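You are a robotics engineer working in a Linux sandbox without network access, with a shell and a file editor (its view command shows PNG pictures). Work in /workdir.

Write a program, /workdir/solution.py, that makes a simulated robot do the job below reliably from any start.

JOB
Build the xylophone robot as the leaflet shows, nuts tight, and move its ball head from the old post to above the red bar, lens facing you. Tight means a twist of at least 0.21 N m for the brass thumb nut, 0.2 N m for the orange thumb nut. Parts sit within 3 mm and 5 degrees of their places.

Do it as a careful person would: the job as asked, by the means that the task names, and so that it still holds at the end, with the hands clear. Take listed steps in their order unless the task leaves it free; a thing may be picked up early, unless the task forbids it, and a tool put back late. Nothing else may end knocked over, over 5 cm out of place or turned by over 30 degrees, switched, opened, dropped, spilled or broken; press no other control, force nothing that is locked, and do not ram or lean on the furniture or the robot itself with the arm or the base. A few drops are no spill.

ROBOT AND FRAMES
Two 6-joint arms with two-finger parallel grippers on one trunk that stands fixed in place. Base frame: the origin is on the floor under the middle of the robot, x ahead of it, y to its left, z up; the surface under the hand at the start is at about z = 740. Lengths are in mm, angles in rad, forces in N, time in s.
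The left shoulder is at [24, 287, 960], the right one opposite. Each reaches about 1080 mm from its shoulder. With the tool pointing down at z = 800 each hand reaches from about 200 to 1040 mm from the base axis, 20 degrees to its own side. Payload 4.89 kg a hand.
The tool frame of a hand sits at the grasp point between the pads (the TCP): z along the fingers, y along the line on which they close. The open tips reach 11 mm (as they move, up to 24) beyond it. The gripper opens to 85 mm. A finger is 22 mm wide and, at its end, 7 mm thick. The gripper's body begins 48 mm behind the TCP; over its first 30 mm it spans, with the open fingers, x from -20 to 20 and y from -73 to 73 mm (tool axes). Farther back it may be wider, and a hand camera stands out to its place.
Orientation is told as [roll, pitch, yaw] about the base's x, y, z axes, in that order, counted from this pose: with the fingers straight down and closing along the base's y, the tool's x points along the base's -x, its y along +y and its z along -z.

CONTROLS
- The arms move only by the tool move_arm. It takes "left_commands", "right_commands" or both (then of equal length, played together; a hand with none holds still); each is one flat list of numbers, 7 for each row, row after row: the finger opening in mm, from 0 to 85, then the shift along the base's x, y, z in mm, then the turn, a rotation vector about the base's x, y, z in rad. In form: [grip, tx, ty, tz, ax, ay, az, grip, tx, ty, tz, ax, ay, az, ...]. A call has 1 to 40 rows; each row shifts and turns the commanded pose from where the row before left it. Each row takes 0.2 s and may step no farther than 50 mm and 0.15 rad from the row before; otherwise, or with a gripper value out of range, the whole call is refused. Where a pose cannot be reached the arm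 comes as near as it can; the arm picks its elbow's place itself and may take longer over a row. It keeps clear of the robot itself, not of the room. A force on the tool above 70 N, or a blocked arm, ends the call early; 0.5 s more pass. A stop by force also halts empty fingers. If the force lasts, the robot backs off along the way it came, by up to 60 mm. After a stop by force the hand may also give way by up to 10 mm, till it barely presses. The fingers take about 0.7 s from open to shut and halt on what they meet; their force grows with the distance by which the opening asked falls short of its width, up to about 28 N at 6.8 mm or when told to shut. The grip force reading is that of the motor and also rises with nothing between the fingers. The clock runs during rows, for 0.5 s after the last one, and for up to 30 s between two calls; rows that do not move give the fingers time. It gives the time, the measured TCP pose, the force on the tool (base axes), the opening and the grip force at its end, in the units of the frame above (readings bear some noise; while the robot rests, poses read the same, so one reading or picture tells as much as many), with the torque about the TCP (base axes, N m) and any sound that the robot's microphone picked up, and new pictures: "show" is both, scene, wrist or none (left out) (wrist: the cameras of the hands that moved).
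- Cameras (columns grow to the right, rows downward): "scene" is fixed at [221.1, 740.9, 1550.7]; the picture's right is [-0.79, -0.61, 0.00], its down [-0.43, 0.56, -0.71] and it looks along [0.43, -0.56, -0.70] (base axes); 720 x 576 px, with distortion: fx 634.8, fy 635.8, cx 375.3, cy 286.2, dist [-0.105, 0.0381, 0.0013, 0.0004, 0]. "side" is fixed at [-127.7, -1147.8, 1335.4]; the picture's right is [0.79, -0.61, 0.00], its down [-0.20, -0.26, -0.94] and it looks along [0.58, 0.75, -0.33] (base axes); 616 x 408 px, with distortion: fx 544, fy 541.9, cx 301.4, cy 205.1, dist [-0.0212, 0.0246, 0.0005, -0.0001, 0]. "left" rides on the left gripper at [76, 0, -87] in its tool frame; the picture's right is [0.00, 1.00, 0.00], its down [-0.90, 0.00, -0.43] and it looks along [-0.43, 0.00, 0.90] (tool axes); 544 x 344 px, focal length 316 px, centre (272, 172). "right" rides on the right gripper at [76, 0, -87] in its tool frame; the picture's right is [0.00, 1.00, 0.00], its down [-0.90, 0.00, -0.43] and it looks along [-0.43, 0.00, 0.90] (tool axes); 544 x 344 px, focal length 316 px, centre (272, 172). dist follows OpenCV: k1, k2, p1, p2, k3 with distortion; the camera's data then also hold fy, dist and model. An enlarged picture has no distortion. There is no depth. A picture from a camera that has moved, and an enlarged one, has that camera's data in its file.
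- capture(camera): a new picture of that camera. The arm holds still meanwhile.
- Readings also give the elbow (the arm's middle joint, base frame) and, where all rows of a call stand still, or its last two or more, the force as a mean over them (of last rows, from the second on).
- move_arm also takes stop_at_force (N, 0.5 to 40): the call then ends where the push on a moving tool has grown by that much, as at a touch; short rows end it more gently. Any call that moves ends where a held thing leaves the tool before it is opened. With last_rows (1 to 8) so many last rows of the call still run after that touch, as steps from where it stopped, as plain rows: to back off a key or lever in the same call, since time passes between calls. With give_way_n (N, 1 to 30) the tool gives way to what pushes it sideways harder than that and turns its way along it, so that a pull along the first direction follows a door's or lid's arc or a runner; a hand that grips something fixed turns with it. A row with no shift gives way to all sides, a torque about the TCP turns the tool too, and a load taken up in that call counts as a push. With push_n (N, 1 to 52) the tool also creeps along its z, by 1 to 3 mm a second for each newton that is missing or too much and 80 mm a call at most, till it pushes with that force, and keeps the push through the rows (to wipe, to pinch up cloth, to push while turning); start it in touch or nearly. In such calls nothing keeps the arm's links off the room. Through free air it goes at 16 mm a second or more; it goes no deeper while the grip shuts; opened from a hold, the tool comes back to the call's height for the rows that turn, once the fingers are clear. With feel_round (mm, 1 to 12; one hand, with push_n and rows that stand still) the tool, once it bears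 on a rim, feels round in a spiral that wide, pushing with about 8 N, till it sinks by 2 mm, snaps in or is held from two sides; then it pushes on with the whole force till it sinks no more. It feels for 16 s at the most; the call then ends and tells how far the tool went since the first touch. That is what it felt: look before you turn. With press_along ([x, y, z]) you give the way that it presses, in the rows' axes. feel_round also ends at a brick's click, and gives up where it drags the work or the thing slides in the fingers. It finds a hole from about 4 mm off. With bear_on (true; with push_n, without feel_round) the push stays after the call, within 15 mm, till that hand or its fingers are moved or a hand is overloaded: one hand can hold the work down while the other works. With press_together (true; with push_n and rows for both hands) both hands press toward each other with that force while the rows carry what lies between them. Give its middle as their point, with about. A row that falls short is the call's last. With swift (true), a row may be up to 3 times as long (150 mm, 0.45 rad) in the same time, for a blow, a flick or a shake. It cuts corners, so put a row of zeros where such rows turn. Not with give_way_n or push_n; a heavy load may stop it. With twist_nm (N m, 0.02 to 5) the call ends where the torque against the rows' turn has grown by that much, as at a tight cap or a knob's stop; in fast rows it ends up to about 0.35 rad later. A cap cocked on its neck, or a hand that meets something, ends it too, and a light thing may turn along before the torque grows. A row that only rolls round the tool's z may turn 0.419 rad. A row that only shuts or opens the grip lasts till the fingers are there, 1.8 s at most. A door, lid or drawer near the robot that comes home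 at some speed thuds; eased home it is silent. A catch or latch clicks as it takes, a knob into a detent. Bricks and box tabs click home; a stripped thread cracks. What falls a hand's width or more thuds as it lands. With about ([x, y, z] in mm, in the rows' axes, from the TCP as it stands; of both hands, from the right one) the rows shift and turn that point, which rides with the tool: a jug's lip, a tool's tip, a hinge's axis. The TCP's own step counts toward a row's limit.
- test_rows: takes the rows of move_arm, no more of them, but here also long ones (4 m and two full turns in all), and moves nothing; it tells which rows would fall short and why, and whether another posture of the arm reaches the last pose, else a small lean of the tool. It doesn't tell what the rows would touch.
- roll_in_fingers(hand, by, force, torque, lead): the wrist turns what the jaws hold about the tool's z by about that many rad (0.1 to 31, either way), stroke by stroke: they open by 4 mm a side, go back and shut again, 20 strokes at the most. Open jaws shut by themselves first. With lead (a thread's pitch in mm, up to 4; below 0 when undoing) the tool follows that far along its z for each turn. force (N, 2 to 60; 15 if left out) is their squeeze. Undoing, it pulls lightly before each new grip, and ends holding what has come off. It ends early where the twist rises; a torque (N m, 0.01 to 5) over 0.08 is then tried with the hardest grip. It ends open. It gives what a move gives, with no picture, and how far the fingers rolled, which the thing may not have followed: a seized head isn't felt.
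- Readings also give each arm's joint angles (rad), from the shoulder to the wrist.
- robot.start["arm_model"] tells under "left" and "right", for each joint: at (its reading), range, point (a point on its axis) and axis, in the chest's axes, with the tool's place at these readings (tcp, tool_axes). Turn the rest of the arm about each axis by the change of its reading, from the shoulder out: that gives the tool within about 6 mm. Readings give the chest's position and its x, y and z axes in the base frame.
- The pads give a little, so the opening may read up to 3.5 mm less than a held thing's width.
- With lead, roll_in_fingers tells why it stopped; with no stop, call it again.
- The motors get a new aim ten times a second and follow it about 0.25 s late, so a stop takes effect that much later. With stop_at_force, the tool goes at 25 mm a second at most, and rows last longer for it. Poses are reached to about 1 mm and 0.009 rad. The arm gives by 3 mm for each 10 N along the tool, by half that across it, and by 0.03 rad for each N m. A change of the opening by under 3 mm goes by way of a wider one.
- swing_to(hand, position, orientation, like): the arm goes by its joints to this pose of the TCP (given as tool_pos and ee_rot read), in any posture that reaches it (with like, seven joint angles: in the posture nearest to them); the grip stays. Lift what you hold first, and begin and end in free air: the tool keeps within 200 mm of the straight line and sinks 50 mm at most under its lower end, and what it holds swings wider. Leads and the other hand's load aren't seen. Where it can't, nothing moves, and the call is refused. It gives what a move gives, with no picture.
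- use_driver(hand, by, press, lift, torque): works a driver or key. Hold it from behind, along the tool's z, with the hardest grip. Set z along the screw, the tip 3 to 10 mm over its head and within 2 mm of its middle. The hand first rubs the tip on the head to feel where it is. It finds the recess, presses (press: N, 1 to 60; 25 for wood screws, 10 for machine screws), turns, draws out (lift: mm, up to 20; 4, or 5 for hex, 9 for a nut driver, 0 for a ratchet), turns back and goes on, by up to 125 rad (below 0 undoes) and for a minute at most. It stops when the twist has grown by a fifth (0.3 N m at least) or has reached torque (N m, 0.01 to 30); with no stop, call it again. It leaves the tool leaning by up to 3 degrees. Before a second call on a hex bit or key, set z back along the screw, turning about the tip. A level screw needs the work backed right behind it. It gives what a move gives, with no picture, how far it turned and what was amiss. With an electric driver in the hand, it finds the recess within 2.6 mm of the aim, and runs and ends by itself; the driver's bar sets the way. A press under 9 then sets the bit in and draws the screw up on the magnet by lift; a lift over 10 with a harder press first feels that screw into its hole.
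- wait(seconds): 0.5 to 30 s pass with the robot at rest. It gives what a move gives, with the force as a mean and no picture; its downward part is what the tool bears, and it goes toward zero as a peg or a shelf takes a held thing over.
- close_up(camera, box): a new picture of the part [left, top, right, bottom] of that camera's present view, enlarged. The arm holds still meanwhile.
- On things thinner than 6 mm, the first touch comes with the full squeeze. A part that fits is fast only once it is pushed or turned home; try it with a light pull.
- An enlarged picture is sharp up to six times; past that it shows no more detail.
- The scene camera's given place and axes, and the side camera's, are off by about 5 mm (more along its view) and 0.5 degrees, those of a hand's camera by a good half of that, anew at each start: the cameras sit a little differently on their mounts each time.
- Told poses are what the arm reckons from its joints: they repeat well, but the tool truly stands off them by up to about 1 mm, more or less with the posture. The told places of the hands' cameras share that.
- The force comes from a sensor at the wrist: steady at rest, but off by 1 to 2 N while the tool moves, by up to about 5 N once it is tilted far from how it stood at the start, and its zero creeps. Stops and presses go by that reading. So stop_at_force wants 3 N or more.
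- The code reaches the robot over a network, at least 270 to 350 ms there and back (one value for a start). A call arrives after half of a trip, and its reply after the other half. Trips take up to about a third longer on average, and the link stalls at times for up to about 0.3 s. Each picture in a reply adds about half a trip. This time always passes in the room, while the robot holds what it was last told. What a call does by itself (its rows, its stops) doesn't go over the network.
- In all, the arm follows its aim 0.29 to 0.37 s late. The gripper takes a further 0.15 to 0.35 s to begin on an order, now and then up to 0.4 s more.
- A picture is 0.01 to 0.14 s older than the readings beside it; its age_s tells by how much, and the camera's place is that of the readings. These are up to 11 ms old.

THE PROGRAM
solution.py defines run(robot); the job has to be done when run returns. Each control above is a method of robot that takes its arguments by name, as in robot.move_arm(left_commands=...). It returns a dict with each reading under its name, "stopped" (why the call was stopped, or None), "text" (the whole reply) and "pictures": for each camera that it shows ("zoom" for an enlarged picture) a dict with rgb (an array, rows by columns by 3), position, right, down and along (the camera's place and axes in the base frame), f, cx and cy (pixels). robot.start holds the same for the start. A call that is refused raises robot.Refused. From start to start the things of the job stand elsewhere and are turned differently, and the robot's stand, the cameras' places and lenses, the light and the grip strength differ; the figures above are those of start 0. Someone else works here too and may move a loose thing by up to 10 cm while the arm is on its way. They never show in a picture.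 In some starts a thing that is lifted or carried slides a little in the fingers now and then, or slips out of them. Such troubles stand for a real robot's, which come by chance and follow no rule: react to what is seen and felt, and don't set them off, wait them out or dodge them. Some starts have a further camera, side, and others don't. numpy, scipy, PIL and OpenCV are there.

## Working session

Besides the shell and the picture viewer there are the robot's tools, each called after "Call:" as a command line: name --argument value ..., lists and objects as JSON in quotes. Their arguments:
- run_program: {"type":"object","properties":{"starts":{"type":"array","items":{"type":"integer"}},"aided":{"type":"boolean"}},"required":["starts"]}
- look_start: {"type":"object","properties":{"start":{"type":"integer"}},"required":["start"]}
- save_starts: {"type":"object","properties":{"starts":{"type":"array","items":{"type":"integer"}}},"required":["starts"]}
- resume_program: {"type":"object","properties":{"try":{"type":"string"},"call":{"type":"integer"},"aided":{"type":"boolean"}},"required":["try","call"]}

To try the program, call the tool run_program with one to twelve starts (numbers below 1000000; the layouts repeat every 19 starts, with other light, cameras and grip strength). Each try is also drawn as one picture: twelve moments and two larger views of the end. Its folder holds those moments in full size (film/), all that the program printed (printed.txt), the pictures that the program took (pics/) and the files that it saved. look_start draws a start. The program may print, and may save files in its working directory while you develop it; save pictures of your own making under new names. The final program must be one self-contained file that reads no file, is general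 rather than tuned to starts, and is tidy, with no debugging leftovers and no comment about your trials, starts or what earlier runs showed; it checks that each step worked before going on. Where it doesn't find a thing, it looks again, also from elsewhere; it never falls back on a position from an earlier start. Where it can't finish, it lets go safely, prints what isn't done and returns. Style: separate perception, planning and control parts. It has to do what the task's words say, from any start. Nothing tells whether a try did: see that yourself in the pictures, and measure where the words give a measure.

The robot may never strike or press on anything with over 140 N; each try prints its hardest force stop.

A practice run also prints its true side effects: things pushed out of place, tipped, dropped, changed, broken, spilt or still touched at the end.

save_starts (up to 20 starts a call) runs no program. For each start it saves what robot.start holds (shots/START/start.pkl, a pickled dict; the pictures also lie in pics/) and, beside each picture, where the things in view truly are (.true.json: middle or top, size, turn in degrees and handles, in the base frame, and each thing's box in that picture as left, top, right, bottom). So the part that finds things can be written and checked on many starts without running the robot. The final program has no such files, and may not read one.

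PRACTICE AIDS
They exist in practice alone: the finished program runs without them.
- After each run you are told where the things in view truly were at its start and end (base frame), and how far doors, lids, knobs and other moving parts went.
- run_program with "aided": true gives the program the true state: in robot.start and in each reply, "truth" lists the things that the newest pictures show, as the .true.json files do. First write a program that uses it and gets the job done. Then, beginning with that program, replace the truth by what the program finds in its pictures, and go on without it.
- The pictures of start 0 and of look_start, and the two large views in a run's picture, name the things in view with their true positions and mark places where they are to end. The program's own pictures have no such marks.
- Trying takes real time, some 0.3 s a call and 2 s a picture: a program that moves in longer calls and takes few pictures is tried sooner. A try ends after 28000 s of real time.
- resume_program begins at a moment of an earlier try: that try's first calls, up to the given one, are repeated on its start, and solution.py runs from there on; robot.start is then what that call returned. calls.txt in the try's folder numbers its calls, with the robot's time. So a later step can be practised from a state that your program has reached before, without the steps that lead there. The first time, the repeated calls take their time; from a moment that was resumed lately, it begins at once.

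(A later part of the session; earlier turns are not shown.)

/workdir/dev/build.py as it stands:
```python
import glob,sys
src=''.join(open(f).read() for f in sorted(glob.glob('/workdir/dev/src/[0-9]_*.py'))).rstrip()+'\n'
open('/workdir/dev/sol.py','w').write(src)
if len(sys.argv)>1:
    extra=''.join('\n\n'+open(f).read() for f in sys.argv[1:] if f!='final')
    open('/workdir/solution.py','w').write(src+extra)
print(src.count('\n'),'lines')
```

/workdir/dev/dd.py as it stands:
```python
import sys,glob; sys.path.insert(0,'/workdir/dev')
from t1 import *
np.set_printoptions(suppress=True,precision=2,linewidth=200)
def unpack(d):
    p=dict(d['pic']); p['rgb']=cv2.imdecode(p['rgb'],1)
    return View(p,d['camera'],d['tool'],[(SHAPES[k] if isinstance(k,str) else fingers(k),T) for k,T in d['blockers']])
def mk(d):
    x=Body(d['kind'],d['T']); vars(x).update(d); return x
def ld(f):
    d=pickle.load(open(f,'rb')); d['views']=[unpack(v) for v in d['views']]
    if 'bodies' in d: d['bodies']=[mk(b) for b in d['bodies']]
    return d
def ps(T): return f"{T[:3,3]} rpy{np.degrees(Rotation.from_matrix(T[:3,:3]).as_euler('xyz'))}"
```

```bash
cd /workdir; cat dev/src/7_job.py
```

```text
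# ======================================================================================
# The job
# ======================================================================================

SURVEY = {
    "left": [(40, 90), (150, 450), (-70, 450), (-290, 430), (-290, 60)],
    "right": [(40, -20), (150, -310), (-70, -310), (-290, -290)],
}
CALIBRATION = [(400, 0, 0), (215, 0, 0), (225, 1.4, 0), (225, 0, 0.35), (225, -1.4, 0),
               (225, 0, -0.45)]  # distance, yaw and pitch


class Builder:
    def __init__(self, robot):
        self.robot, self.scene = robot, Scene()
        self.arms = [Arm(robot, side, self.scene) for side in ("left", "right")]
        self.built = {"xylophone": self.scene.bodies[0]}

    def use(self, arm):
        """Gets the other arm out of this one's way."""
        for other in self.arms:
            if other is not arm:
                other.park()
        return arm

    def find_bench(self):
        """A first guess of where the xylophone stands, by its red bar."""
        pictures = [self.robot.start["pictures"][arm.side] for arm in self.arms]
        places = [(arm, x, y * arm.reach.sign) for x in (520, 680, 400) for y in (130, 350)
                  for arm in self.arms]
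        while pictures or places:
            if not pictures:
                arm, x, y = places.pop(0)
                arm.move(tool_pose((x, y, 1130)))
                pictures.append(arm.picture())
            picture = pictures.pop()
            frame = find_red_bar(View(picture, told_pose(picture), None, []), 740)
            if frame is not None:
                return frame
        raise Setback("the xylophone is not to be seen")

    def calibrate_arm(self, arm):
        target = np.array([-40, 85 + 55 * arm.reach.sign, 40])
        for nearer in (0, 20):
            views = [arm.view_of(arm.face(target, distance - nearer, yaw=yaw, pitch=pitch),
                                 self.scene.bodies[:1]) for distance, yaw, pitch in CALIBRATION]
            arm.frame, arm.mount, support = calibrate(views, arm.frame, arm.mount)
            if support > 0.65:
                return
        raise Setback("the pictures do not fit the xylophone")

    def overview(self, arm, **wishes):
        return [(arm, self.use(arm).face(np.r_[place, 0], 430, **wishes))
                for place in SURVEY[arm.side]]

    def get_to_know_the_table(self):
        frame = self.find_bench()
        head, leaflet = Body("head", HEAD_AT_START, True), Body("leaflet", pose((60, 60, 0)), True)
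        self.scene.bodies += [head, leaflet]
        shots = []
        for arm in self.arms:
            arm.frame = frame
        for arm in self.arms[::-1]:
            self.use(arm).set_grip(85)
            self.calibrate_arm(arm)
            shots += self.overview(arm)
        views = [arm.view_of(picture, [head, leaflet]) for arm, picture in shots]
        leaflet.T = find_leaflet([views[0], views[len(SURVEY["right"])]]).T
        head.T = follow(head, views, 3, PI).T
        review(self.scene, [arm.view_of(picture) for arm, picture in shots], table_points(3))

    def look_at(self, place, distance, turn=0.0):
        """Views of a place from three sides."""
        arm = self.use(min(self.arms, key=lambda arm: norm(arm.reach.shoulder - place)))
        return [arm.view_of(arm.face(place, distance, yaw=yaw + turn, pitch=pitch))
                for yaw, pitch in ((-1.2, -0.3), (0, 0.3), (1.2, -0.3))]

    def bear_out(self, guess, turn):
        """Takes a close look at what may be a fallen part, and adds it to the scene if it is."""
        views = self.look_at(guess.middle, 220, turn)
        spots = spots_around(guess.middle, 10 + guess.shape.radius / 2)
        found = find_fallen(self.scene, ways_to_lie(guess.kind), views, spots)
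        if found and found[0].sureness > 0.42:
            found[0].examined = True
            self.scene.bodies.append(found[0])
            return True
        return False

    def search(self, kind, turn):
        """Looks for a missing part, first where it was last, and then all over the table."""
        clue, self.scene.clue, ruled_out = self.scene.clue, None, []
        rests = ways_to_lie(kind)
        likely = [rest for rest in rests if lies_flat(*rest)]
        for place in [None] if clue is None else [clue * [1, 1, 0], None]:
            if place is None:
                shots = [shot for arm in self.arms for shot in self.overview(arm, yaw=turn)]
                views, near = [arm.view_of(picture) for arm, picture in shots], table_points(3)
            else:
                views, near = self.look_at(place, 380, turn), spots_around(place, 200)
            for some, spots, least in ((likely, table_points(3), 0.38), (rests, near, 0.25)):
                for guess in find_fallen(self.scene, some, views, spots)[:3]:
                    if guess.sureness > least and not any(overlap(guess, x) for x in ruled_out):
                        if self.bear_out(guess, turn):
                            return
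                        ruled_out.append(guess)

    def goal_of(self, step):
        """The step's place, moved along with the play that its parent has taken up."""
        play = self.built[step.parent].T @ inv(PLACES[step.parent])
        return shifted(step.place, apply(play, step.place[:3, 3]) - step.place[:3, 3])

    def pick_up(self, step):
        """Takes a part for the step once a look from just above it has borne the plan out."""
        looked_at = None
        for _ in range(8):
            plan = plan_step(self.scene, self.arms, step, self.goal_of(step))
            if plan is None:
                raise Setback(f"no {step.kind} is seen that the hands can take")
            arm, body, hover = self.use(plan.arm), plan.body, backed_off(plan.grasp.tool, HOVER)
            if looked_at is body and is_near(hover, arm.tool, 25):
                arm.take(body, plan.grasp)
                return plan
            arm.grip, looked_at = float(plan.grasp.opening), body
            arm.travel(hover)
            review(self.scene, [arm.view_of(arm.picture())], spots_around(body.middle, 110))
            if body not in self.scene.bodies or (body.sureness < 0.55 and not body.examined):
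                self.scene.lose(body)
                raise Setback(f"the {step.kind} is not as it was seen")
        raise Setback(f"no firm plan is found for the {step.kind}")

    def remeasure(self, body, arm, picture):
        """Takes up the play that a built part has on its seat."""
        fit = refine(body.shape, body.T, [arm.view_of(picture, [body])],
                     (0.3, 0.3, 0, 0, 0, 0.015), body.T, (3, 2, 1.2, 0.7, 0.5))
        if fit.support > 0.6:
            body.T = fit.T

    def fit_part(self, step, plan):
        """Takes the held part to its place and puts it in."""
        arm, spin = plan.arm, inv(self.goal_of(step)) @ plan.goal
        for _ in range(4):
            tool = self.goal_of(step) @ spin @ inv(arm.load.T)
            arm.travel(shifted(tool, -(step.entry + 14) * step.way))
            picture = arm.picture()
            arm.register(picture)
            if step.parent != "xylophone":
                self.remeasure(self.built[step.parent], arm, picture)
            goal = self.goal_of(step) @ spin
            if not arm.check_load():
                break
            tool = goal @ inv(arm.load.T)
            if lean_of(tool) > step.lean:
                break
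            if not can_put(self.scene, arm.reach, None, tool, arm.opening, step.way, step.entry):
                break
            if arm.insert(step, goal):
                astray = (goal - step.place)[:3, 3] * [1, 1, 0]
                if norm(astray) > 1.2 and not step.thread:
                    # The part's own play makes up for some of what its parent has taken up.
                    arm.move(shifted(arm.tool, -0.9 * unit(astray)))
                return goal
        raise Setback(f"the {step.name} did not go in")

    def confirm(self, step, arm, goal, is_fast):
        """Looks whether the part that the hand has left sits in its place."""
        body, views = Body(step.kind, goal, fixed=True), []
        self.scene.bodies.append(body)
        for tolerance, yaw, pitch in ((1.5, None, None), (2.2, -0.6, -0.45), (2.8, 0.9, -0.3)):
            if views:
                arm.face(body.middle, 210, yaw=yaw, pitch=pitch)
            arm.register(arm.picture())
            views.append(arm.view_of(arm.picture(body.middle, body.shape.radius + 15), [body]))
            fit = fit_in_place(step.kind, goal, step.way, views)
            if step.kind == "carriage":
                fit = fit._replace(T=likeliest_twin(step.kind, fit.T, views))
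            if (is_fast and fit.support > 0.55 and norm((fit.T - goal)[:3, 3]) < tolerance
                    and norm(turn_between(goal, fit.T)) < 0.07):
                body.T = shifted(fit.T, (goal - fit.T)[2, 3] * Z)
                self.built[step.name] = body
                return
        if fit.support > 0.55:
            body.T, body.fixed, body.askew, body.thread = fit.T, False, True, step.thread
            body.exit = ((goal - fit.T)[:3, 3] @ step.way - step.entry - 6) * step.way
            raise Setback(f"the {step.name} is not fast in its place")
        self.scene.lose(body)
        raise Setback(f"the {step.name} is not seen in its place")

    def clear_hand(self, arm):
        """Sets down whatever the hand holds."""
        if arm.load:
            body = Body(arm.load.kind, arm.tool @ arm.load.T)
            found = plan_setting_down(self.scene, arm.reach, body, arm.load.T, arm.opening,
                                      free_places(self.scene, arm.reach, body), body.T)
            if found:
                arm.set_down(found[1])
            else:
                self.scene.lose(arm.lower())

    def attempt(self, step):
        plan = self.pick_up(step)
        arm = plan.arm
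        if not plan.is_final:
            return arm.set_down(plan.goal)
        goal = self.fit_part(step, plan)
        if step.thread:
            return self.confirm(step, arm, goal, arm.tighten(step.thread))
        self.scene.bodies.remove(arm.let_go())
        return self.confirm(step, arm, goal, True)

    def do(self, step):
        for body in self.scene.bodies:
            if body.kind == step.kind and body not in self.built.values():
                body.fixed = False
        for number in range(12):
            try:
                for arm in self.arms:
                    self.clear_hand(arm)
                if sum(body.kind == step.kind for body in self.scene.bodies) < KIT[step.kind].count:
                    self.search(step.kind, 0.4 * ((number + 1) % 3 - 1))
                self.attempt(step)
            except Setback as setback:
                print(setback)
            if step.name in self.built:
                return
        raise Setback(f"giving up on the {step.name}")

    def withdraw(self):
        """Lets go of whatever is held, and takes both hands away."""
        for arm in sorted(self.arms, key=lambda arm: arm.parked):
            for action in (self.clear_hand, Arm.lower, Arm.park):
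                try:
                    action(arm)
                except (Setback, self.robot.Refused) as trouble:
                    print(trouble)


def run(robot):
    builder = Builder(robot)
    try:
        builder.get_to_know_the_table()
        for step in STEPS:
            builder.do(step)
    except (Setback, robot.Refused) as trouble:
        print(trouble)
    builder.withdraw()
    undone = [step.name for step in STEPS if step.name not in builder.built]
    print("not done: " + ", ".join(undone) if undone else "the xylophone robot is built")
```

View /workdir/runs/038_start1003/film.png

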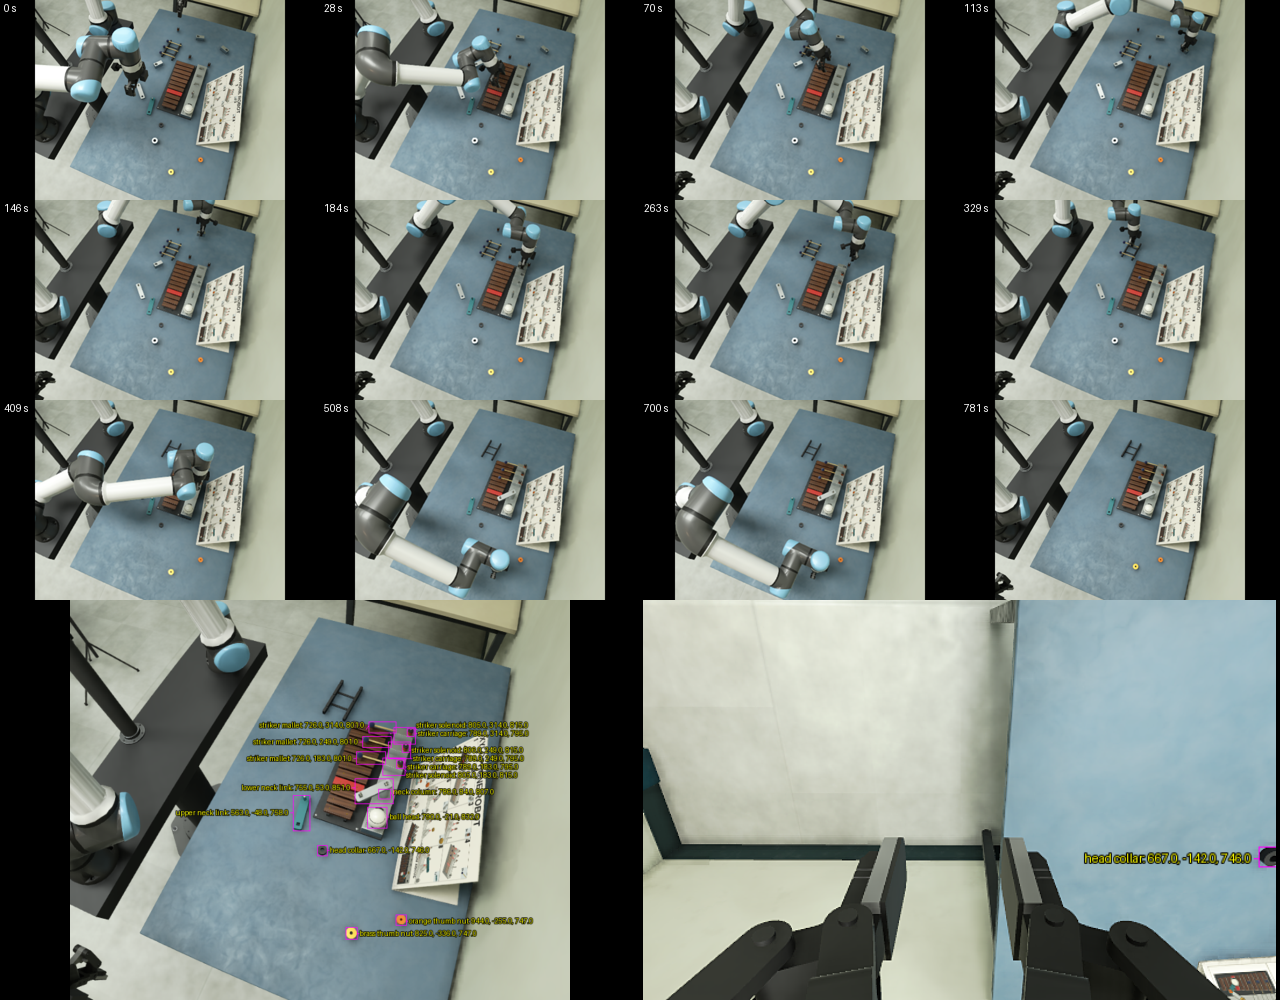

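```bash
cd /workdir; cut -c1-130 runs/038_start1003/calls.txt | sed -n '245,300p'; cat dev/hook.py; cat dev/t8.py; cat dev/go.sh
```

```text
245 485.0 s move_arm
246 486.9 s move_arm
247 489.3 s move_arm
248 489.7 s close_up
249 491.2 s move_arm
250 493.8 s move_arm
251 496.0 s move_arm
252 498.2 s move_arm
253 502.8 s move_arm
254 503.2 s capture
255 508.0 s move_arm
256 509.8 s move_arm
257 512.0 s move_arm
258 514.0 s move_arm
259 515.2 s move_arm
260 515.6 s close_up
261 517.1 s move_arm
262 519.6 s move_arm
263 521.7 s move_arm
264 523.8 s move_arm
265 528.9 s move_arm
266 529.4 s capture
267 534.2 s move_arm
268 536.0 s move_arm
269 538.3 s move_arm
270 540.5 s move_arm
271 541.7 s move_arm
272 542.0 s close_up
273 543.4 s move_arm
274 546.0 s move_arm
275 548.0 s move_arm
276 550.2 s move_arm
277 554.4 s move_arm
278 554.8 s capture
279 559.7 s move_arm
280 561.5 s move_arm
281 563.6 s move_arm
282 565.6 s move_arm
283 566.8 s move_arm
284 567.1 s close_up
285 568.6 s move_arm
286 571.1 s move_arm
287 572.9 s move_arm
288 575.1 s move_arm
289 579.3 s move_arm
290 579.7 s capture
291 584.5 s move_arm
292 586.3 s move_arm
293 588.5 s move_arm
294 590.5 s move_arm
295 591.7 s move_arm
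296 592.1 s close_up
297 593.5 s move_arm
298 596.1 s move_arm
299 598.1 s move_arm
300 600.3 s move_arm
import pickle, time, traceback, os
np.set_printoptions(suppress=True, precision=2, linewidth=200)
LOG = []
CALLS = [0]
RESUME = None
DROPS = {}
SEED = 0
ARMED = [None]
RNG = [None]
def log(*a):
    LOG.append(f"[{CALLS[0]}] " + " ".join(str(x) for x in a))
    open("log.txt", "a").write(LOG[-1] + "\n")
import warnings; warnings.filterwarnings('ignore', 'Gimbal')
def ps(T):
    return f"{T[:3,3]} rpy{np.degrees(Rotation.from_matrix(T[:3,:3]).as_euler('xyz'))}"
class Spy:
    def __init__(s, robot): s._r = robot; s.start = robot.start; s.Refused = robot.Refused; s.truth = {}
    def __getattr__(s, name):
        f = getattr(s._r, name)
        def g(**k):
            CALLS[0] += 1
            if name == "move_arm" and ARMED[0] is not None:
                key = "left_commands" if "left_commands" in k else "right_commands"
                rows = np.reshape(k[key], (-1, 7))
                if rows[0, 0] == 0 and abs(rows[:, 1:4]).sum() > 1:
                    n, w = ARMED[0]
                    if n >= len(rows): ARMED[0] = (n - len(rows), w)
                    else:
                        rows = np.r_[rows, np.zeros((max(0, n + 9 - len(rows)), 7))]
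                        rows[n:n + 3, 0] = min(85, w + 8)
                        k = dict(k, **{key: [float(x) for x in rows.ravel()]}); ARMED[0] = None
                        log("   DROP at row", n)
            r = f(**k)
            if name in ("move_arm", "roll_in_fingers"):
                side = k.get("hand") or ("left" if "left_commands" in k else "right")
                opts = {a: b for a, b in k.items() if "commands" not in a and a != "press_along"}
                if opts or r["stopped"] or r.get("heard"):
                    log("  ", name, side, opts, "t", r["time"], "pos", r[side + "_tool_pos"], "F", r[side + "_contact_force"], "w", r[side + "_gripper_width"], "stop:", r["stopped"], "heard:", r.get("heard"))
                if name == "roll_in_fingers": log("   ROLL", r[side + "_ft_torque"], {a: b for a, b in r.items() if not a.startswith(("left_", "right_", "chest", "text", "pictures", "stopped"))})
            return r
        return g
def wrap(cls, name, before=None, after=None):
    f = getattr(cls, name)
    def g(self, *a, **k):
        if before: before(self, *a, **k)
        try:
            r = f(self, *a, **k)
        except Setback as e:
            log("  !!", name, e); raise
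        if after: after(self, r, *a, **k)
        return r
    setattr(cls, name, g)
def state(b):
    return pickle.dumps(dict(bodies=[vars(x) for x in b.scene.bodies], built={n: b.scene.bodies.index(x) for n, x in b.built.items()},
        arms=[{k: (vars(v) if isinstance(v, Body) else v) for k, v in vars(a).items() if k not in ("robot", "scene", "reply")} for a in b.arms], model=b.robot.start["arm_model"], calls=CALLS[0]))
def mk(d):
    x = Body(d["kind"], d["T"]); vars(x).update(d); return x
def restore(b, path):
    d = pickle.load(open(path, "rb")); b.scene.bodies[:] = [mk(x) for x in d["bodies"]]
    b.built = {n: b.scene.bodies[i] for n, i in d["built"].items()}; CALLS[0] = d["calls"]
    b.robot.start = dict(b.robot.start, arm_model=d["model"])
    for a, v in zip(b.arms, d["arms"]):
        vars(a).update(v); a.load = mk(a.load) if a.load else None; a.reply = b.robot.start
def at_step(b, step):
    CUR[0] = step.name
    log("STEP", step.name, "cpu", round(time.process_time()), "t", max(a.reply["time"] for a in b.arms))
    open(f"ck_{CALLS[0]}.pkl", "wb").write(state(b))
def show_scene(b, *a):
    for a in b.arms: log(a.side, "frame", ps(a.frame), "mount", ps(a.mount))
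    log("scene", "; ".join(f"{x.kind} {np.round(x.middle).astype(int)} {x.sureness:.2f}" for x in b.scene.bodies))
def sabotage(b, step):
    n = -DROPS.get(step.name, 0)
    if n <= 0: return
    body = b.scene.loose(step.kind)[0]
    c = pose(apply(body.T, body.shape.solids[0].points.mean(0) if "link" in step.kind else body.shape.middle))
    body.T = c @ nudge(np.r_[0, 0, 0, PI * body.T[:3, 0]]) @ inv(c) @ body.T
    chk = Arm.check_load; Arm.check_load = lambda a: True
    try:
        for k in range(n):
            plan = min(filter(None, [plan_regrasp(b.scene, a, body, step.place) for a in b.arms]), key=by_cost)
            arm = b.use(plan.arm); arm.grip = float(plan.grasp.opening); arm.travel(backed_off(plan.grasp.tool, HOVER))
            arm.take(body, plan.grasp); arm.set_down(plan.goal)
            body = Body(step.kind, plan.goal); b.scene.bodies[:] = [x for x in b.scene.bodies if x.kind != step.kind] + [body]
        b.scene.lose(body)
    except Setback as e:
        log("sabotage failed", e)
    Arm.check_load = chk; log("SABOTAGED")
wrap(Builder, "do", before=sabotage)
wrap(Builder, "do", before=at_step)
wrap(Builder, "get_to_know_the_table", after=show_scene)
wrap(Arm, "take", before=lambda a, body, g: log(" take", a.side, body.kind, ps(body.T), f"sure {body.sureness:.2f} cost {g.cost:.1f} w {g.width} open {g.opening} lean {lean_of(g.tool):.2f}"),
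     after=lambda a, r, body, g: log("  held", ps(a.load.T), "w", a.read("gripper_width")))
def arm_drop(a, body, g):
    if RNG[0] is None: RNG[0] = np.random.default_rng(SEED + int(abs(a.robot.start["left_tool_pos"][0] * 10)))
    if DROPS.get(CUR[0], 0) > 0 and FINAL[0]:
        DROPS[CUR[0]] -= 1; ARMED[0] = (int(RNG[0].integers(1, 12)), g.width); PENDING[0] = ARMED[0]; ARMED[0] = None
CUR, FINAL, PENDING = [None], [True], [None]
wrap(Arm, "take", before=arm_drop)
def gripped(a, r, opening):
    if opening == 0 and PENDING[0]: ARMED[0], PENDING[0] = PENDING[0], None
    elif opening: ARMED[0] = None
wrap(Arm, "set_grip", after=gripped)
_plan_step = plan_step
def plan_step(*a):
    t = time.process_time(); p = _plan_step(*a); FINAL[0] = bool(p and p.is_final)
    if p is None or not p.is_final: log("   plan", None if p is None else f"regrasp {p.arm.side} cost {p.cost:.1f} lean {lean_of(p.grasp.tool):.2f} -> {ps(p.goal)}", f"cpu {time.process_time() - t:.0f}"); dump("plan", bodies=[dict(vars(b)) for b in a[0].bodies], views=[], step=a[2].name, goal=a[3], arms=[(x.side, x.frame, x.tool) for x in a[1]])
    return p
wrap(Arm, "insert", before=lambda a, st, goal: log(" insert goal", ps(goal), "base", (a.frame @ goal)[:3, 3]),
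     after=lambda a, r, st, goal: log("  inserted", r, "off", ps(inv(goal) @ a.tool @ a.load.T), "F", a.read("contact_force")))
wrap(Arm, "set_down", before=lambda a, goal: log(" set_down", ps(goal)))
wrap(Builder, "search", before=lambda b, *a: log(" search", a, b.scene.clue))
_ff = find_fallen
def find_fallen(scene, rests, views, spots):
    t = time.process_time(); kind = rests[0][0]
    dump("spot", kind=kind, bodies=[dict(vars(x)) for x in scene.bodies], views=[pack(v) for v in views], spots=spots if len(spots) < 30000 else None)
    r = _ff(scene, rests, views, spots)
    log("   spot", kind, len(rests), len(spots), f"cpu {time.process_time() - t:.0f}", " | ".join(f"{x.sureness:.2f} {np.round(x.middle)} up {x.T[2,:3].round(1)}" for x in r[:2]))
    return r
_print = print
def print(*a):
    log("PRINT", *a)
    if not DROPS or "slipped" not in str(a): _print(*a)
def spy_fn(name, fmt):
    f = globals()[name]
    def g(*a, **k):
        r = f(*a, **k); log("  ", name, fmt(r, *a, **k)); return r
    globals()[name] = g
def pack(v):
    names = {id(s): k for k, s in SHAPES.items()}; names.update({id(fingers(w)): w for w in range(86)})
    return dict(pic=dict(rgb=cv2.imencode(".png", v.rgb)[1], f=v.focal, cx=v.centre[0] + .5, cy=v.centre[1] + .5, position=v.told[:3, 3], right=v.told[:3, 0], down=v.told[:3, 1], along=v.told[:3, 2]),
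                camera=v.camera, tool=v.tool, blockers=[(names[id(s)], T) for s, T in v.blockers])
def dump(tag, **k):
    pickle.dump(k, open(f"d_{CALLS[0]:04d}_{tag}.pkl", "wb"))
def f_hand(r, load, view, opening):
    dump("hand", kind=load.kind, T=load.T, views=[pack(view)], opening=opening)
    return f"{load.kind} sup {r.support:.2f} seen {r.seen} d {(r.T - load.T)[:3,3]} {np.degrees(turn_between(load.T, r.T))}"
def f_place(r, kind, goal, way, views):
    dump("place", kind=kind, T=goal, way=way, views=[pack(v) for v in views])
    return f"{kind} sup {r.support:.2f} seen {r.seen} d {ps(inv(goal) @ r.T)}"
spy_fn("fit_in_hand", f_hand); spy_fn("fit_in_place", f_place)
_review = review
def review(scene, views, spots):
    before = {id(b): (b.kind, b.middle) for b in scene.loose()}
    dump("review", bodies=[dict(vars(b)) for b in scene.bodies], views=[pack(v) for v in views], spots=spots if len(spots) < 9000 else None)
    _review(scene, views, spots)
    now = {id(b): b for b in scene.loose()}
    ch = [f"-{k}{np.round(m)}" for i, (k, m) in before.items() if i not in now] + [f"+{b.kind}{np.round(b.middle)}{b.sureness:.2f}" for i, b in now.items() if i not in before]
    if ch and before: log("   review", *ch)
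spy_fn("calibrate", lambda r, *a: f"sup {r[2]:.2f}")
_reg = Arm.register
def reg(a, p):
    f = a.frame; _reg(a, p); log("   register", (a.frame - f)[:3, 3]) if norm(a.frame - f) > .6 else 0
Arm.register = reg
_rem = Builder.remeasure
def rem(b, body, arm, p):
    _rem(b, body, arm, p); n = [k for k, x in b.built.items() if x is body][0]
    log("   remeasure", n, ps(inv(PLACES[n]) @ body.T))
Builder.remeasure = rem
_run = run
def run(robot):
    if RESUME:
        Builder.get_to_know_the_table = lambda b: restore(b, RESUME)
        _do = Builder.do
        Builder.do = lambda b, st: None if st.name in b.built else _do(b, st)
    try:
        _run(Spy(robot))
    except Exception:
        robot.capture(camera="scene")
        log(traceback.format_exc()); print(traceback.format_exc())
    log("END cpu", round(time.process_time()))
import sys; sys.path.insert(0,'/workdir/dev')
from dd import *
class FA:
    def __init__(s,side,F,tool,sc):
        s.side=side; s.reach=Reach(side,apply(inv(F),np.array([60,420 if side=='left' else -420,960.])),sc,[]); s.tool=tool
def load(f):
    d=ld(f); sc=Scene(); sc.bodies=d['bodies']; arms=[FA(*a,sc) for a in d['arms']]
    return sc,arms,[s for s in STEPS if s.name==d['step']][0],d['goal']
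if __name__=='__main__':
  for f in [g for a in sys.argv[1:] for g in sorted(glob.glob(a))]:
    sc,arms,st,goal=load(f); t=time.time(); p=plan_step(sc,arms,st,goal)
    print(f[5:],st.name,[(ps(b.T),b.askew) for b in sc.loose(st.kind)],'->',None if p is None else f"{p.arm.side} final {p.is_final} cost {p.cost:.1f} w {p.grasp.width} lean {lean_of(p.grasp.tool):.2f} at {(inv(p.body.T)@p.grasp.tool)[:3,3]} goal {ps(p.goal)}",f'{time.time()-t:.0f}s',flush=True)
#!/bin/bash
# usage: go.sh [checkpoint|-] [drops dict] [seed]
cd /workdir
cp dev/hook.py /tmp/hook.py
if [ -n "$1" ] && [ "$1" != - ]; then sed -i "s#^RESUME = None#RESUME = '/workdir/$1'#" /tmp/hook.py; fi
if [ -n "$2" ]; then sed -i "s#^DROPS = {}#DROPS = $2#; s#^SEED = 0#SEED = ${3:-0}#" /tmp/hook.py; fi
python3 dev/build.py /tmp/hook.py
python3 -c "import solution"
```

```bash
cd /workdir; dev/go.sh - ; cat dev/src/2_catalogue.py
```

```text
2039 lines
# ======================================================================================
# Catalogue: the gripper, the kit, and where the leaflet puts each part
# ======================================================================================

CAMERA_MOUNT = from_axes((76.35, 0, -86.4), Y, (-np.sin(0.4448), 0, np.cos(0.4448)))
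CAMERA_MOUNT = CAMERA_MOUNT @ pose(yaw=PI / 2)
FOCAL, PICTURE = 316.0, np.array([544, 344])
LINK = 84.85  # from a link's hole to its stud or peg
TENONS = [(2.2, y) for y in (99.0, 165.0, 231.0)]
RED_BAR = np.array([-114.0, 0.0, 32.0])
TABLE = np.array([[-490.0, -600.0], [300.0, 735.0]])
HEAD_AT_START = pose((4, -105.8, 66), yaw=PI / 2)


def fingertip(opening):
    """How far the fingertips reach beyond the TCP."""
    return -32.65 + np.sqrt(57.15**2 - (opening / 2 - 5.4) ** 2)


@functools.lru_cache(None)
def fingers(opening):
    shape, tip, inner = Shape(), fingertip(opening), opening / 2
    for side in (-1, 1):
        def slab(half_width, near, far, z):
            return box_corners((-half_width, half_width), (side * near, side * far), (z,))

        shape.solid(np.r_[slab(11, inner, inner + 7, tip), slab(11, inner, inner + 7, tip - 38)])
        shape.solid(np.r_[slab(7, inner + 7, inner + 10, tip - 4),
                          slab(8, inner + 1, inner + 14, tip - 9),
                          slab(8, inner + 1, inner + 17, tip - 38)])
        shape.solid(np.r_[slab(9, inner + 2, inner + 16, tip - 36),
                          slab(13, inner + 2, inner + 31, tip - 44),
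                          slab(19, inner + 1, inner + 12, tip - 46),
                          slab(19, 6, 30, tip - 88),
                          slab(14, 6, min(75, inner + 60), tip - 86)])
    return shape


def hand_back():
    """The palm, the wrist and the camera."""
    shape = Shape().solid(np.r_[box_corners((-20, 20), (-20, 20), (-48,)),
                                box_corners((-30, 30), (-64, 64), (-85,))])
    shape.cylinder(44, -160, -85).cylinder(55, -300, -160)
    shape.solid(box_corners((40, 100), (-21, 21), (-124, -81)))
    return shape.solid(box_corners((-54, -30), (-15, 15), (-124, -85)))


def stud(shape, radius, low, high, middle=(0, 0)):
    shape.cylinder(radius, low, high - 1, middle, ends=False)
    return shape.loop(at_height(circle(radius - 1, middle), high))


def peg(shape, size, low, high, middle=(0, 0), yaw=0.0, chamfer=1.2, taper=2.0):
    """A square or oblong pin with a chamfered end."""
    outline = rectangle(*size, middle, yaw)
    top = rectangle(*np.subtract(size, 2 * chamfer), middle, yaw)
    return shape.prism(outline, low, high - taper).prism(outline, high - taper, high, top)


def xylophone():
    shape = Shape().solid(box_corners((-186, 42), (-134, 268), (0, 6)))
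    shape.solid(box_corners((-30.1, 35.6), (-127, 259), (0, 39.1)))
    shape.segments += [((x, -115, 39.1), (x, 245, 39.1)) for x in (-30.1, 35.6)]
    shape.solid(np.r_[box_corners((-157, -71), (-112,), (6, 32)),
                      box_corners((-178, -50), (244,), (6, 32))])
    for nail in grid((-141.85, -86.1), 32.86 * np.arange(-3, 8)):
        shape.loop(at_height(circle(2, nail, 12), 33))
    for middle in TENONS:
        peg(shape, (32, 14), 39.1, 48.5, middle)
    stud(peg(shape, (10, 10), 39.1, 106.1, yaw=PI / 4), 3.95, 106.1, 120)
    old_post = HEAD_AT_START[:2, 3]
    shape.cylinder(12.9, 39.1, 66, old_post, ends=False)
    return shape.solid(box_corners((-4, 4), (-4, 4), (66, 80)) + np.r_[old_post, 0])


def trim():
    """The outlines of the xylophone's plate, beam and bars, not exact enough to measure by."""
    shape = Shape().prism(rectangle(228, 400, (-72, 66)), 0, 6)
    shape.prism(rectangle(66, 386, (2.7, 66)), 6, 39)
    for k in range(-3, 8):
        shape.loop(at_height(rectangle(100 + 3.7 * k, 27, (RED_BAR[0], 32.86 * k)), 32))
    return shape


def leaflet():
    sheet = np.array([[0, 210, 1], [148, 210, 258], [148, -210, 258], [0, -210, 1]], float)
    return Shape().loop(sheet).solid(np.r_[sheet, box_corners((0, 192), (-210, 210), (0,))])


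def rack():
    shape = Shape()
    for side in (-1, 1):
        shape.prism(rectangle(9.8, 169.5, (40 * side, 0)), 0, 16.3)
        shape.prism(rectangle(70, 9.3, (0, 30.8 * side)), 0, 4, corners=False)
    return shape


def carriage():
    shape = Shape().prism(rectangle(60.7, 27.7), 0, 31).loop(at_height(rectangle(33, 15), 0))
    return shape.loop(at_height(circle(9.7, (16.5, 0)), 31)).loop(ring_about_x(4.5, -30.35, 23))


def solenoid():
    shape = Shape().cylinder(8.85, 0, 35).cylinder(3, 36, 40.5)
    return shape.loop(at_height(circle(8.85), 17)).loop(at_height(circle(8.85), 31))


def mallet():
    """Its origin is at the tip, which points along x."""
    shape = Shape().ball((-114.3, 0, 0), 11).loop(ring_about_x(2.2, 0, sides=12))
    shape.tubes.append((-104 * X, -1.5 * X, 2.88))
    return shape.solid(np.r_[ring_about_x(3, -104, sides=8), ring_about_x(3, -1, sides=8)])


def sleeve(radius, height, bore):
    shape = Shape().cylinder(radius, 0, height)
    return shape.loop(at_height(circle(bore), 0)).loop(at_height(circle(bore), height))


def thumb_nut(radius, bore):
    shape = Shape().cylinder(0.972 * radius, 4, 15).cylinder(radius - 3.2, 0, 4)
    return shape.loop(at_height(circle(bore), 0)).loop(at_height(circle(bore), 15))


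def link():
    """Its origin is under its hole, and it points along x."""
    shape = Shape().prism(rounded_rectangle(116.6, 27.6, 5.5, (LINK / 2, 0)), 0, 12, corners=False)
    hole = rectangle(10.8, 10.8)
    return shape.loop(at_height(hole, 0)).loop(at_height(hole, 12))


def ball_head():
    """Its origin is under its socket, and its lens looks along x."""
    shape = Shape().ball((0, 0, 23), 28, flat=23).loop(at_height(rectangle(9, 9), 0))
    shape.loop(at_height(circle(15.9), 0))
    shape.loop(at_height(circle(23.5), 38.6)).loop(at_height(circle(22.5), 40))
    shape.loop(ring_about_x(13, 24.9, 23)).loop(ring_about_x(9, 31, 23))
    shape.tubes.append((np.array([24.8, 0, 23]), np.array([29.5, 0, 23]), 13.0))
    return shape.solid(np.r_[ring_about_x(13, 24.8, 23, 16), ring_about_x(13, 30.5, 23, 16)])


SHAPES = {
    "xylophone": xylophone(),
    "leaflet": leaflet(),
    "rack": rack(),
    "carriage": carriage(),
    "solenoid": solenoid(),
    "mallet": mallet(),
    "column": sleeve(15.9, 55, 7.5),
    "collar": sleeve(13.8, 12, 6.1),
    "brass nut": thumb_nut(15, 4.25),
    "orange nut": thumb_nut(13, 3.25),
    "lower link": stud(peg(link(), (10, 10), 12, 23, (LINK, 0), 0, 2, 3), 3, 23, 36, (LINK, 0)),
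    "upper link": peg(link(), (8, 8), 12, 37, (LINK, 0), PI / 4, 1),
    "head": ball_head(),
}
HAND_BACK, TRIM = hand_back(), trim()

# The logarithms of red / green, blue / green and green, each less the table's: middle, spread.
COLOURS = {
    "pale": ((0.16, -0.16, 0.6), (0.09, 0.12, 0.85)),
    "dark": ((0.16, -0.10, -1.1), (0.11, 0.12, 0.95)),
    "steel": ((0.16, -0.13, -0.3), (0.12, 0.13, 1.9)),
    "copper": ((0.65, -0.5, -0.7), (0.42, 0.65, 1.4)),
    "wood": ((0.26, -0.42, 0.3), (0.14, 0.21, 0.7)),
    "violet": ((0.1, 0.25, -0.6), (0.12, 0.2, 0.7)),
    "brass": ((0.36, -1.25, 0.0), (0.16, 0.6, 0.8)),
    "orange": ((0.72, -1.0, -0.1), (0.32, 0.55, 0.95)),
    "teal": ((-0.5, -0.05, 0.0), (0.33, 0.12, 0.9)),
}

# A place to hold a part by: a point between the pads, the line they close on, and its drawback.
# A nip that is not firm serves only to move the part to an open place.
Nip = namedtuple("Nip", "point axis width cost firm", defaults=[True])


def round_nips(width, length, *heights, cost=0):
    """Nips across a round part, with spares for when it is upside down or in a narrow place."""
    axes = at_height(circle(1, sides=24)[:12], 0)
    nips = [Nip(z * Z, axis, width, cost + 2 * k) for k, z in enumerate(heights) for axis in axes]
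    nips += [Nip((length - heights[0]) * Z, axis, width, cost + 3, False) for axis in axes]
    return nips + [Nip(length / 2 * Z, Z, length, cost + 8, False)]


CARRIAGE_NIPS = [Nip(np.array([x, 0, z]), axis, width, cost) for x, z, axis, width, cost in (
    (0, 15, Y, 28, 0), (0, 24, Y, 28, 1), (14, 15, Y, 28, 2), (-14, 15, Y, 28, 2),
    (0, 15, X, 61, 3), (0, 24, X, 61, 4))]
LINK_NIPS = [Nip(np.array([x, 0, 10.3]), Y, 28, cost)
             for x, cost in ((5, 0), (18, 2), (42, 7), (75, 12))]
LINK_NIPS += [Nip(np.array([42, 0, 3]), Y, 28, 7, False)]
LINK_NIPS += [Nip(np.array([x, y, 6]), Z, 12, 6, False) for x in (42, 15, 62) for y in (-10, 10)]
MALLET_NIPS = [Nip(-48 * X, Y, 6, 0), Nip(-66 * X, Y, 6, 2)]
MALLET_NIPS += [Nip(-x * X, Y, 6, 6, False) for x in (88, 77, 34, 20)]
MALLET_NIPS += [Nip(-114.3 * X, axis, 22, 8, False) for axis in (Y, unit(Y + X), unit(Y - X))]
HEAD_NIPS = [Nip(16 * Z, Y, 56, 0)] + round_nips(57, 51, 23, cost=8)

# The directions of a part that may be up when it lies on the table, the proper one first.
ROLLER_RESTS, NUT_RESTS, BOX_RESTS = [Z, X], [Z, X, -Z], [Z, X, -X, Y, -Y, -Z]
MALLET_RESTS = [unit(Z - 0.07 * X)]
LINK_RESTS = BOX_RESTS[:5] + [unit(Y - 0.43 * Z), unit(-Y - 0.43 * Z), unit(0.25 * X - Z)]

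# The colours that a part may show between two heights.
Coat = namedtuple("Coat", "colours low high", defaults=[-99, 99])
PALE, DARK = [Coat(("pale",))], [Coat(("dark",))]
SOLENOID_COATS = [Coat(("steel",), -1, 16), Coat(("copper",), 18, 30), Coat(("steel",), 32, 41)]

# count: how many the kit has; repeats: how often it looks the same in a turn about z (0: round)
Kind = namedtuple("Kind", "count coats repeats rests nips")
KIT = {
    "rack": Kind(1, DARK, 2, [Z], []),
    "carriage": Kind(3, PALE, 1, BOX_RESTS, CARRIAGE_NIPS),
    "solenoid": Kind(3, SOLENOID_COATS, 0, ROLLER_RESTS, round_nips(18, 40, 28, 18)),
    "mallet": Kind(3, [Coat(("wood", "violet"))], 1, MALLET_RESTS, MALLET_NIPS),
    "column": Kind(1, PALE, 0, ROLLER_RESTS, round_nips(32, 55, 42, 28)),
    "collar": Kind(1, DARK, 0, ROLLER_RESTS, round_nips(28, 12, 10.3, 6)),
    "brass nut": Kind(1, [Coat(("brass",))], 0, NUT_RESTS, round_nips(29, 15, 10.5)),
    "orange nut": Kind(1, [Coat(("orange",))], 0, NUT_RESTS, round_nips(25.5, 15, 10.5)),
    "lower link": Kind(1, PALE, 1, LINK_RESTS, LINK_NIPS),
    "upper link": Kind(1, [Coat(("teal",))], 1, LINK_RESTS, LINK_NIPS),
    "head": Kind(1, [Coat(("pale", "dark"))], 1, [Z], HEAD_NIPS),
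}
AS_LAID_OUT = [(kind, pose(17 * Z * (kind == "mallet"))) for kind in KIT if kind != "head"]


class Step(namedtuple("Step", "name kind parent place way entry thread", defaults=[None])):
    """A part goes to a place on its parent, along a way; for the last entry mm it is engaged.

    For a nut, thread is the pitch.
    """

    @property
    def lean(self):
        """How far the hand may lean as it puts the part in."""
        return 0.06 if self.thread else 0.45


# The leaflet shows the orange nut and the collar in one step. The nut comes first here, as the
# upper link hangs askew until it is clamped.
STEPS = [
    *(Step(f"carriage {k}", "carriage", "xylophone", pose((x, y, 39.1)), -Z, 9.5)
      for k, (x, y) in enumerate(TENONS, 1)),
    *(Step(f"solenoid {k}", "solenoid", f"carriage {k}", pose((x + 16.5, y, 54.8)), -Z, 15.5)
      for k, (x, y) in enumerate(TENONS, 1)),
    *(Step(f"mallet {k}", "mallet", f"carriage {k}", pose((x, y, 62.1)), X, 30.5)
      for k, (x, y) in enumerate(TENONS, 1)),
    Step("column", "column", "xylophone", pose((0, 0, 39.1)), -Z, 81),
    Step("lower link", "lower link", "xylophone", pose((0, 0, 94.1), -0.75 * PI), -Z, 26),
    Step("brass nut", "brass nut", "xylophone", pose((0, 0, 106.1)), -Z, 14, 1.25),
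    Step("upper link", "upper link", "lower link", pose((-60, -60, 106.1), 0.75 * PI), -Z, 24),
    Step("orange nut", "orange nut", "lower link", pose((-60, -60, 118.1)), -Z, 12, 1.0),
    Step("collar", "collar", "upper link", pose((-120, 0, 118.1)), -Z, 25),
    Step("head", "head", "upper link", pose((-120, 0, 130.1), PI), -Z, 13),
]
PLACES = {"xylophone": np.eye(4), **{step.name: step.place for step in STEPS}}
```

```bash
cd /workdir; cat dev/src/6_control.py
```

```text
# ======================================================================================
# Control
# ======================================================================================

PUSH = 9  # N; a part slides in the fingers when it is pushed much harder
GIVE = 0.3  # mm that the arm gives along the tool for each N
TIGHT = 0.3  # N m that a nut has to take
TIGHTER = 0.4  # N m of a last short turn, for a margin; a weak grip may slip before that
TORQUE_STOP = "torque asked for"


class Setback(Exception):
    """A step did not work out; it may be tried again."""


class Arm:
    """One arm with its gripper and camera, commanded in the bench frame."""

    def __init__(self, robot, side, scene):
        self.robot, self.side, self.scene = robot, side, scene
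        self.reply = robot.start
        self.frame = np.eye(4)  # the bench frame, as this arm finds it in the robot's frame
        self.mount = np.eye(4)  # how the camera truly sits, from where it is told to
        self.bias = np.zeros(3)  # from the tool's reading to where the camera's data put it
        self.aim = self.sensed()  # the commanded pose, in the robot's frame
        self.grip = float(self.opening)
        self.load = None  # the held Body, with its pose in the tool's frame
        self.width = 0  # the opening at which it was gripped
        self.parked = False
        self.missed = []  # poses that it has fallen short of

    def read(self, name):
        return np.array(self.reply[f"{self.side}_{name}"], float)

    def sensed(self):
        return pose(self.read("tool_pos") + self.bias, *self.read("ee_rot")[::-1]) @ DOWN

    @property
    def tool(self):
        return inv(self.frame) @ self.sensed()

    @property
    def reach(self):
        start = self.robot.start
        shoulder = np.add(start["chest position"], start["arm_model"][self.side]["point"][0])
        return Reach(self.side, apply(inv(self.frame), shoulder), self.scene, self.missed)

    @property
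    def opening(self):
        return int(np.clip(round(float(self.read("gripper_width"))), 0, 85))

    @property
    def skin(self):
        held = [apply(self.load.T, self.load.shape.skin(4))] if self.load else []
        return np.concatenate([hand_skin(max(self.opening, int(self.grip)))] + held)

    def play(self, poses, **options):
        """Moves through the poses, one row each; tells why the move was stopped, if it was."""
        self.parked, before = False, self.tool
        for first in range(0, len(poses), 40):
            path = [self.aim] + [self.frame @ T for T in poses[first:first + 40]]
            rows = [float(number) for A, B in zip(path, path[1:])
                    for number in (self.grip, *(B - A)[:3, 3], *turn_between(A, B))]
            self.reply = self.robot.move_arm(**{f"{self.side}_commands": rows}, **options)
            stopped = self.reply["stopped"]
            self.aim = self.sensed() if stopped or "push_n" in options else path[-1]
            if self.load and (self.opening < 0.7 * self.width or "left the" in str(stopped)):
                self.give_up_load(before)
            if stopped:
                return stopped
        return None

    def give_up_load(self, before):
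        """Notes where the held part was lost, on the way from an earlier pose of the tool."""
        kind, self.load = self.load.kind, None
        back = (before - self.tool)[:3, 3]
        self.scene.clue = self.tool[:3, 3] + back * min(0.5, 130 / (norm(back) + 1))
        self.set_grip(min(85, self.width + 8))
        raise Setback(f"the {kind} slipped out of the fingers")

    def move(self, *goals, step=42, **options):
        poses = [inv(self.frame) @ self.aim]
        for goal in goals:
            poses += self.reach.steps(poses[-1], goal, step, 0.12) + [goal]
        return self.play(poses[1:-1], **options)

    def stand(self, rows, **options):
        return self.play([inv(self.frame) @ self.aim] * rows, **options)

        self.grip = float(opening)
        self.stand(3)

    def travel(self, goal):
        self.settle()
        for margin in (12, 4):
            route = plan_route(self.scene, self.reach, self.skin, self.tool, goal, margin)
            if route is not None:
                break
        else:
            raise Setback("there is no free way for the hand")
        stopped = self.move(*route, step=26 if self.load else 42) if route else None
        if stopped:
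            raise Setback(f"the arm was stopped on its way ({stopped})")
        if not is_near(self.tool, goal, 8, 0.06):
            self.missed.append(goal)
            raise Setback("the arm fell short of where it was to go")

    def park(self):
        if not self.parked:
            self.travel(inv(self.frame) @ tool_pose((430, 620 * self.reach.sign, 1120)))
        self.parked = True

    def view_of(self, picture, skip=()):
        told = inv(self.frame) @ told_pose(picture)
        tool = told @ inv(CAMERA_MOUNT)
        blockers = [(fingers(self.opening), tool)]
        blockers += [(body.shape, body.T) for body in self.scene.bodies
                     if body.fixed and body not in skip]
        if self.load and self.load not in skip:
            blockers.append((self.load.shape, tool @ self.load.T))
        return View(picture, told @ self.mount, tool, blockers)

    def picture(self, at=None, radius=None):
        """The camera's whole view, or an enlargement of what is within a radius of a point."""
        if at is None:
            picture = self.robot.capture(camera=self.side)["pictures"][self.side]
        else:
            local = apply(inv(self.tool @ CAMERA_MOUNT), at)
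            depth = max(local[2], 30)
            half = PICTURE / 2 * np.clip(2 * radius * FOCAL / depth / PICTURE[1], 1 / 6, 0.999)
            middle = np.clip(PICTURE / 2 + FOCAL * local[:2] / depth, half, PICTURE - half)
            box = [float(edge) for edge in np.r_[middle - half, middle + half]]
            picture = self.robot.close_up(camera=self.side, box=box)["pictures"]["zoom"]
        self.bias += (told_pose(picture) @ inv(CAMERA_MOUNT) - self.sensed())[:3, 3] / 2
        return picture

    def settle(self):
        """In free air, takes the pose that the tool has come to as the commanded one."""
        self.aim = shifted(self.aim, (self.sensed() - self.aim)[:3, 3])
        if norm(turn_between(self.aim, self.sensed())) > 0.008:
            self.aim = self.sensed()

    def face(self, target, distance, **wishes):
        """Takes the camera to where it has the target in view, and gives its picture."""
        options = viewpoints(self.scene, self.reach, self.skin, target, distance, **wishes)
        for T in itertools.islice(options, 4):
            with contextlib.suppress(Setback):
                self.travel(T)
                return self.picture()
        raise Setback("there is no place to look from")

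    def register(self, picture):
        """Takes up the small error that the arm has in its present posture."""
        base = self.scene.bodies[0]
        fit = refine(base.shape, base.T, [self.view_of(picture, [base])], (1, 1, 0.4, 0, 0, 0),
                     reaches=(2, 1.2, 0.7))
        if fit.support > 0.5 and fit.seen > 80:
            self.frame = self.frame @ fit.T

    def check_load(self):
        """Measures how the held part sits in the fingers now."""
        load = self.load
        picture = self.picture(apply(self.tool, load.middle), load.shape.radius + 12)
        fit = fit_in_hand(load, self.view_of(picture, [load]), self.opening)
        if fit.support > 0.5:
            load.T = fit.T
        return fit.support > 0.5

    def take(self, body, grasp):
        """Comes down on a part from above its grasp, grips it and lifts it."""
        self.grip = float(grasp.opening)
        top = apply(body.T, body.shape.corners)[:, 2].max()
        above = np.clip(top + 30 - grasp.tool[2, 3], 15, HOVER)
        self.move(backed_off(grasp.tool, above))
        self.settle()
        if self.move(grasp.tool, step=5, stop_at_force=5):
            if norm((self.tool - grasp.tool)[:3, 3]) > 2.5:
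                self.move(backed_off(grasp.tool, HOVER))
                self.scene.lose(body)
                raise Setback(f"the fingers met something on the way to the {body.kind}")
            self.move(backed_off(self.tool, 1.5))
        self.set_grip(0)
        if abs(self.opening - grasp.width) > 3.5:
            self.set_grip(grasp.opening)
            self.move(backed_off(grasp.tool, HOVER))
            self.scene.lose(body)
            raise Setback(f"the fingers did not close on the {body.kind}")
        self.scene.bodies.remove(body)
        self.load, self.width = Body(body.kind, inv(self.tool) @ body.T), self.opening
        self.load.T[1, 3] = (inv(grasp.tool) @ body.T)[1, 3]
        if body.thread:
            self.screw(-1, body.thread, 2 * TIGHTER)
            self.set_grip(0)
        free = shifted(self.tool if body.thread else grasp.tool, body.exit)
        self.move(free, backed_off(free, 25), step=15)

    def let_go(self):
        """Opens the fingers and draws them back; gives the part as it was left."""
        body, self.load = Body(self.load.kind, self.tool @ self.load.T), None
        self.scene.bodies.append(body)
        self.set_grip(self.opening + 8)
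        self.move(backed_off(self.tool, 20), backed_off(self.tool, HOVER), step=20)
        return body

    def lower(self):
        """Lowers the held part, if any, until it touches, and lets go; gives it as it was left."""
        if not self.load:
            return None
        height = lowest(self.load.shape, self.tool @ self.load.T)
        self.settle()
        self.move(shifted(self.tool, -(height + 4) * Z), step=3, stop_at_force=3)
        return self.let_go()

    def set_down(self, goal):
        """Puts the held part on the table."""
        self.travel(shifted(goal @ inv(self.load.T), 30 * Z))
        self.check_load()
        self.move(shifted(goal @ inv(self.load.T), 15 * Z))
        body = self.lower()
        body.T = goal
        if not lies_flat(body.kind, goal):
            self.scene.lose(body)

    def press(self, way, left_to_go, **options):
        """Pushes the held part on along a way for as long as it goes, and eases off again."""
        way_for_robot = [float(x) for x in self.frame[:3, :3] @ way]
        for _ in range(4):
            before = left_to_go()
            self.stand(8, push_n=PUSH, press_along=way_for_robot, **options)
            if before - left_to_go() < 4 or left_to_go() < -1.5 or "feel_round" in options:
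                break
        give = GIVE * (0.5 + 0.5 * abs(way @ self.tool[:3, 2]))
        self.move(shifted(self.tool, -(PUSH - 2) * give * way))
        self.aim = self.sensed()

    def insert(self, step, goal):
        """Feels the held part into its place, or else draws it out again; tells if it went in."""
        def standing_out():
            return (goal - self.tool @ self.load.T)[:3, 3] @ way

        def draw_out(clearance):
            self.move(shifted(self.tool, (standing_out() - step.entry - clearance) * way), step=5)

        enough = step.entry - 2.5 if step.thread else 2.5
        tool, way = goal @ inv(self.load.T), step.way
        sideways = way[2] == 0
        self.settle()
        # A level push that misses its hole would tip the carriage over, so the hole is felt for.
        for rise in (0, 2, -2, 4, -4) if sideways else (0,):
            self.move(shifted(tool, rise * Z - (step.entry + 4) * way), step=10)
            self.move(shifted(tool, rise * Z + 2 * way), step=4 - sideways, stop_at_force=4)
            if not sideways or standing_out() < step.entry - 8:
                break
            draw_out(4)
        else:
            return False
        if standing_out() > 0.5:
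            self.press(way, standing_out, give_way_n=1.5)
        if standing_out() > enough and not sideways:
            self.press(way, standing_out, feel_round=3)
            self.press(way, standing_out, give_way_n=1.5)
        self.check_load()
        if -3 < standing_out() < enough:
            return True
        draw_out(14)
        return False

    def roll(self, angle, pitch, torque):
        """Turns a nut by up to this angle, or for a minute; tells what stopped it, if anything."""
        self.reply = self.robot.roll_in_fingers(
            hand=self.side, by=angle, lead=pitch if angle > 0 else -pitch, torque=torque)
        self.aim = self.sensed()
        return self.reply["stopped"] or ""

    def screw(self, sense, pitch, torque):
        """Turns a nut along its thread until something stops it; tells what did."""
        return next(filter(None, (self.roll(31 * sense, pitch, torque) for _ in range(6))), "")

    def tighten(self, pitch):
        """Turns the held nut down and leaves it; tells whether it took the torque."""
        self.load = None
        stopped = self.screw(1, pitch, TIGHT)
        if TORQUE_STOP in stopped and TORQUE_STOP not in self.roll(1, pitch, TIGHTER):
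            stopped = self.screw(1, pitch, TIGHT)
        self.grip = float(self.opening)
        self.move(backed_off(self.tool, HOVER), step=20)
        return TORQUE_STOP in stopped
```

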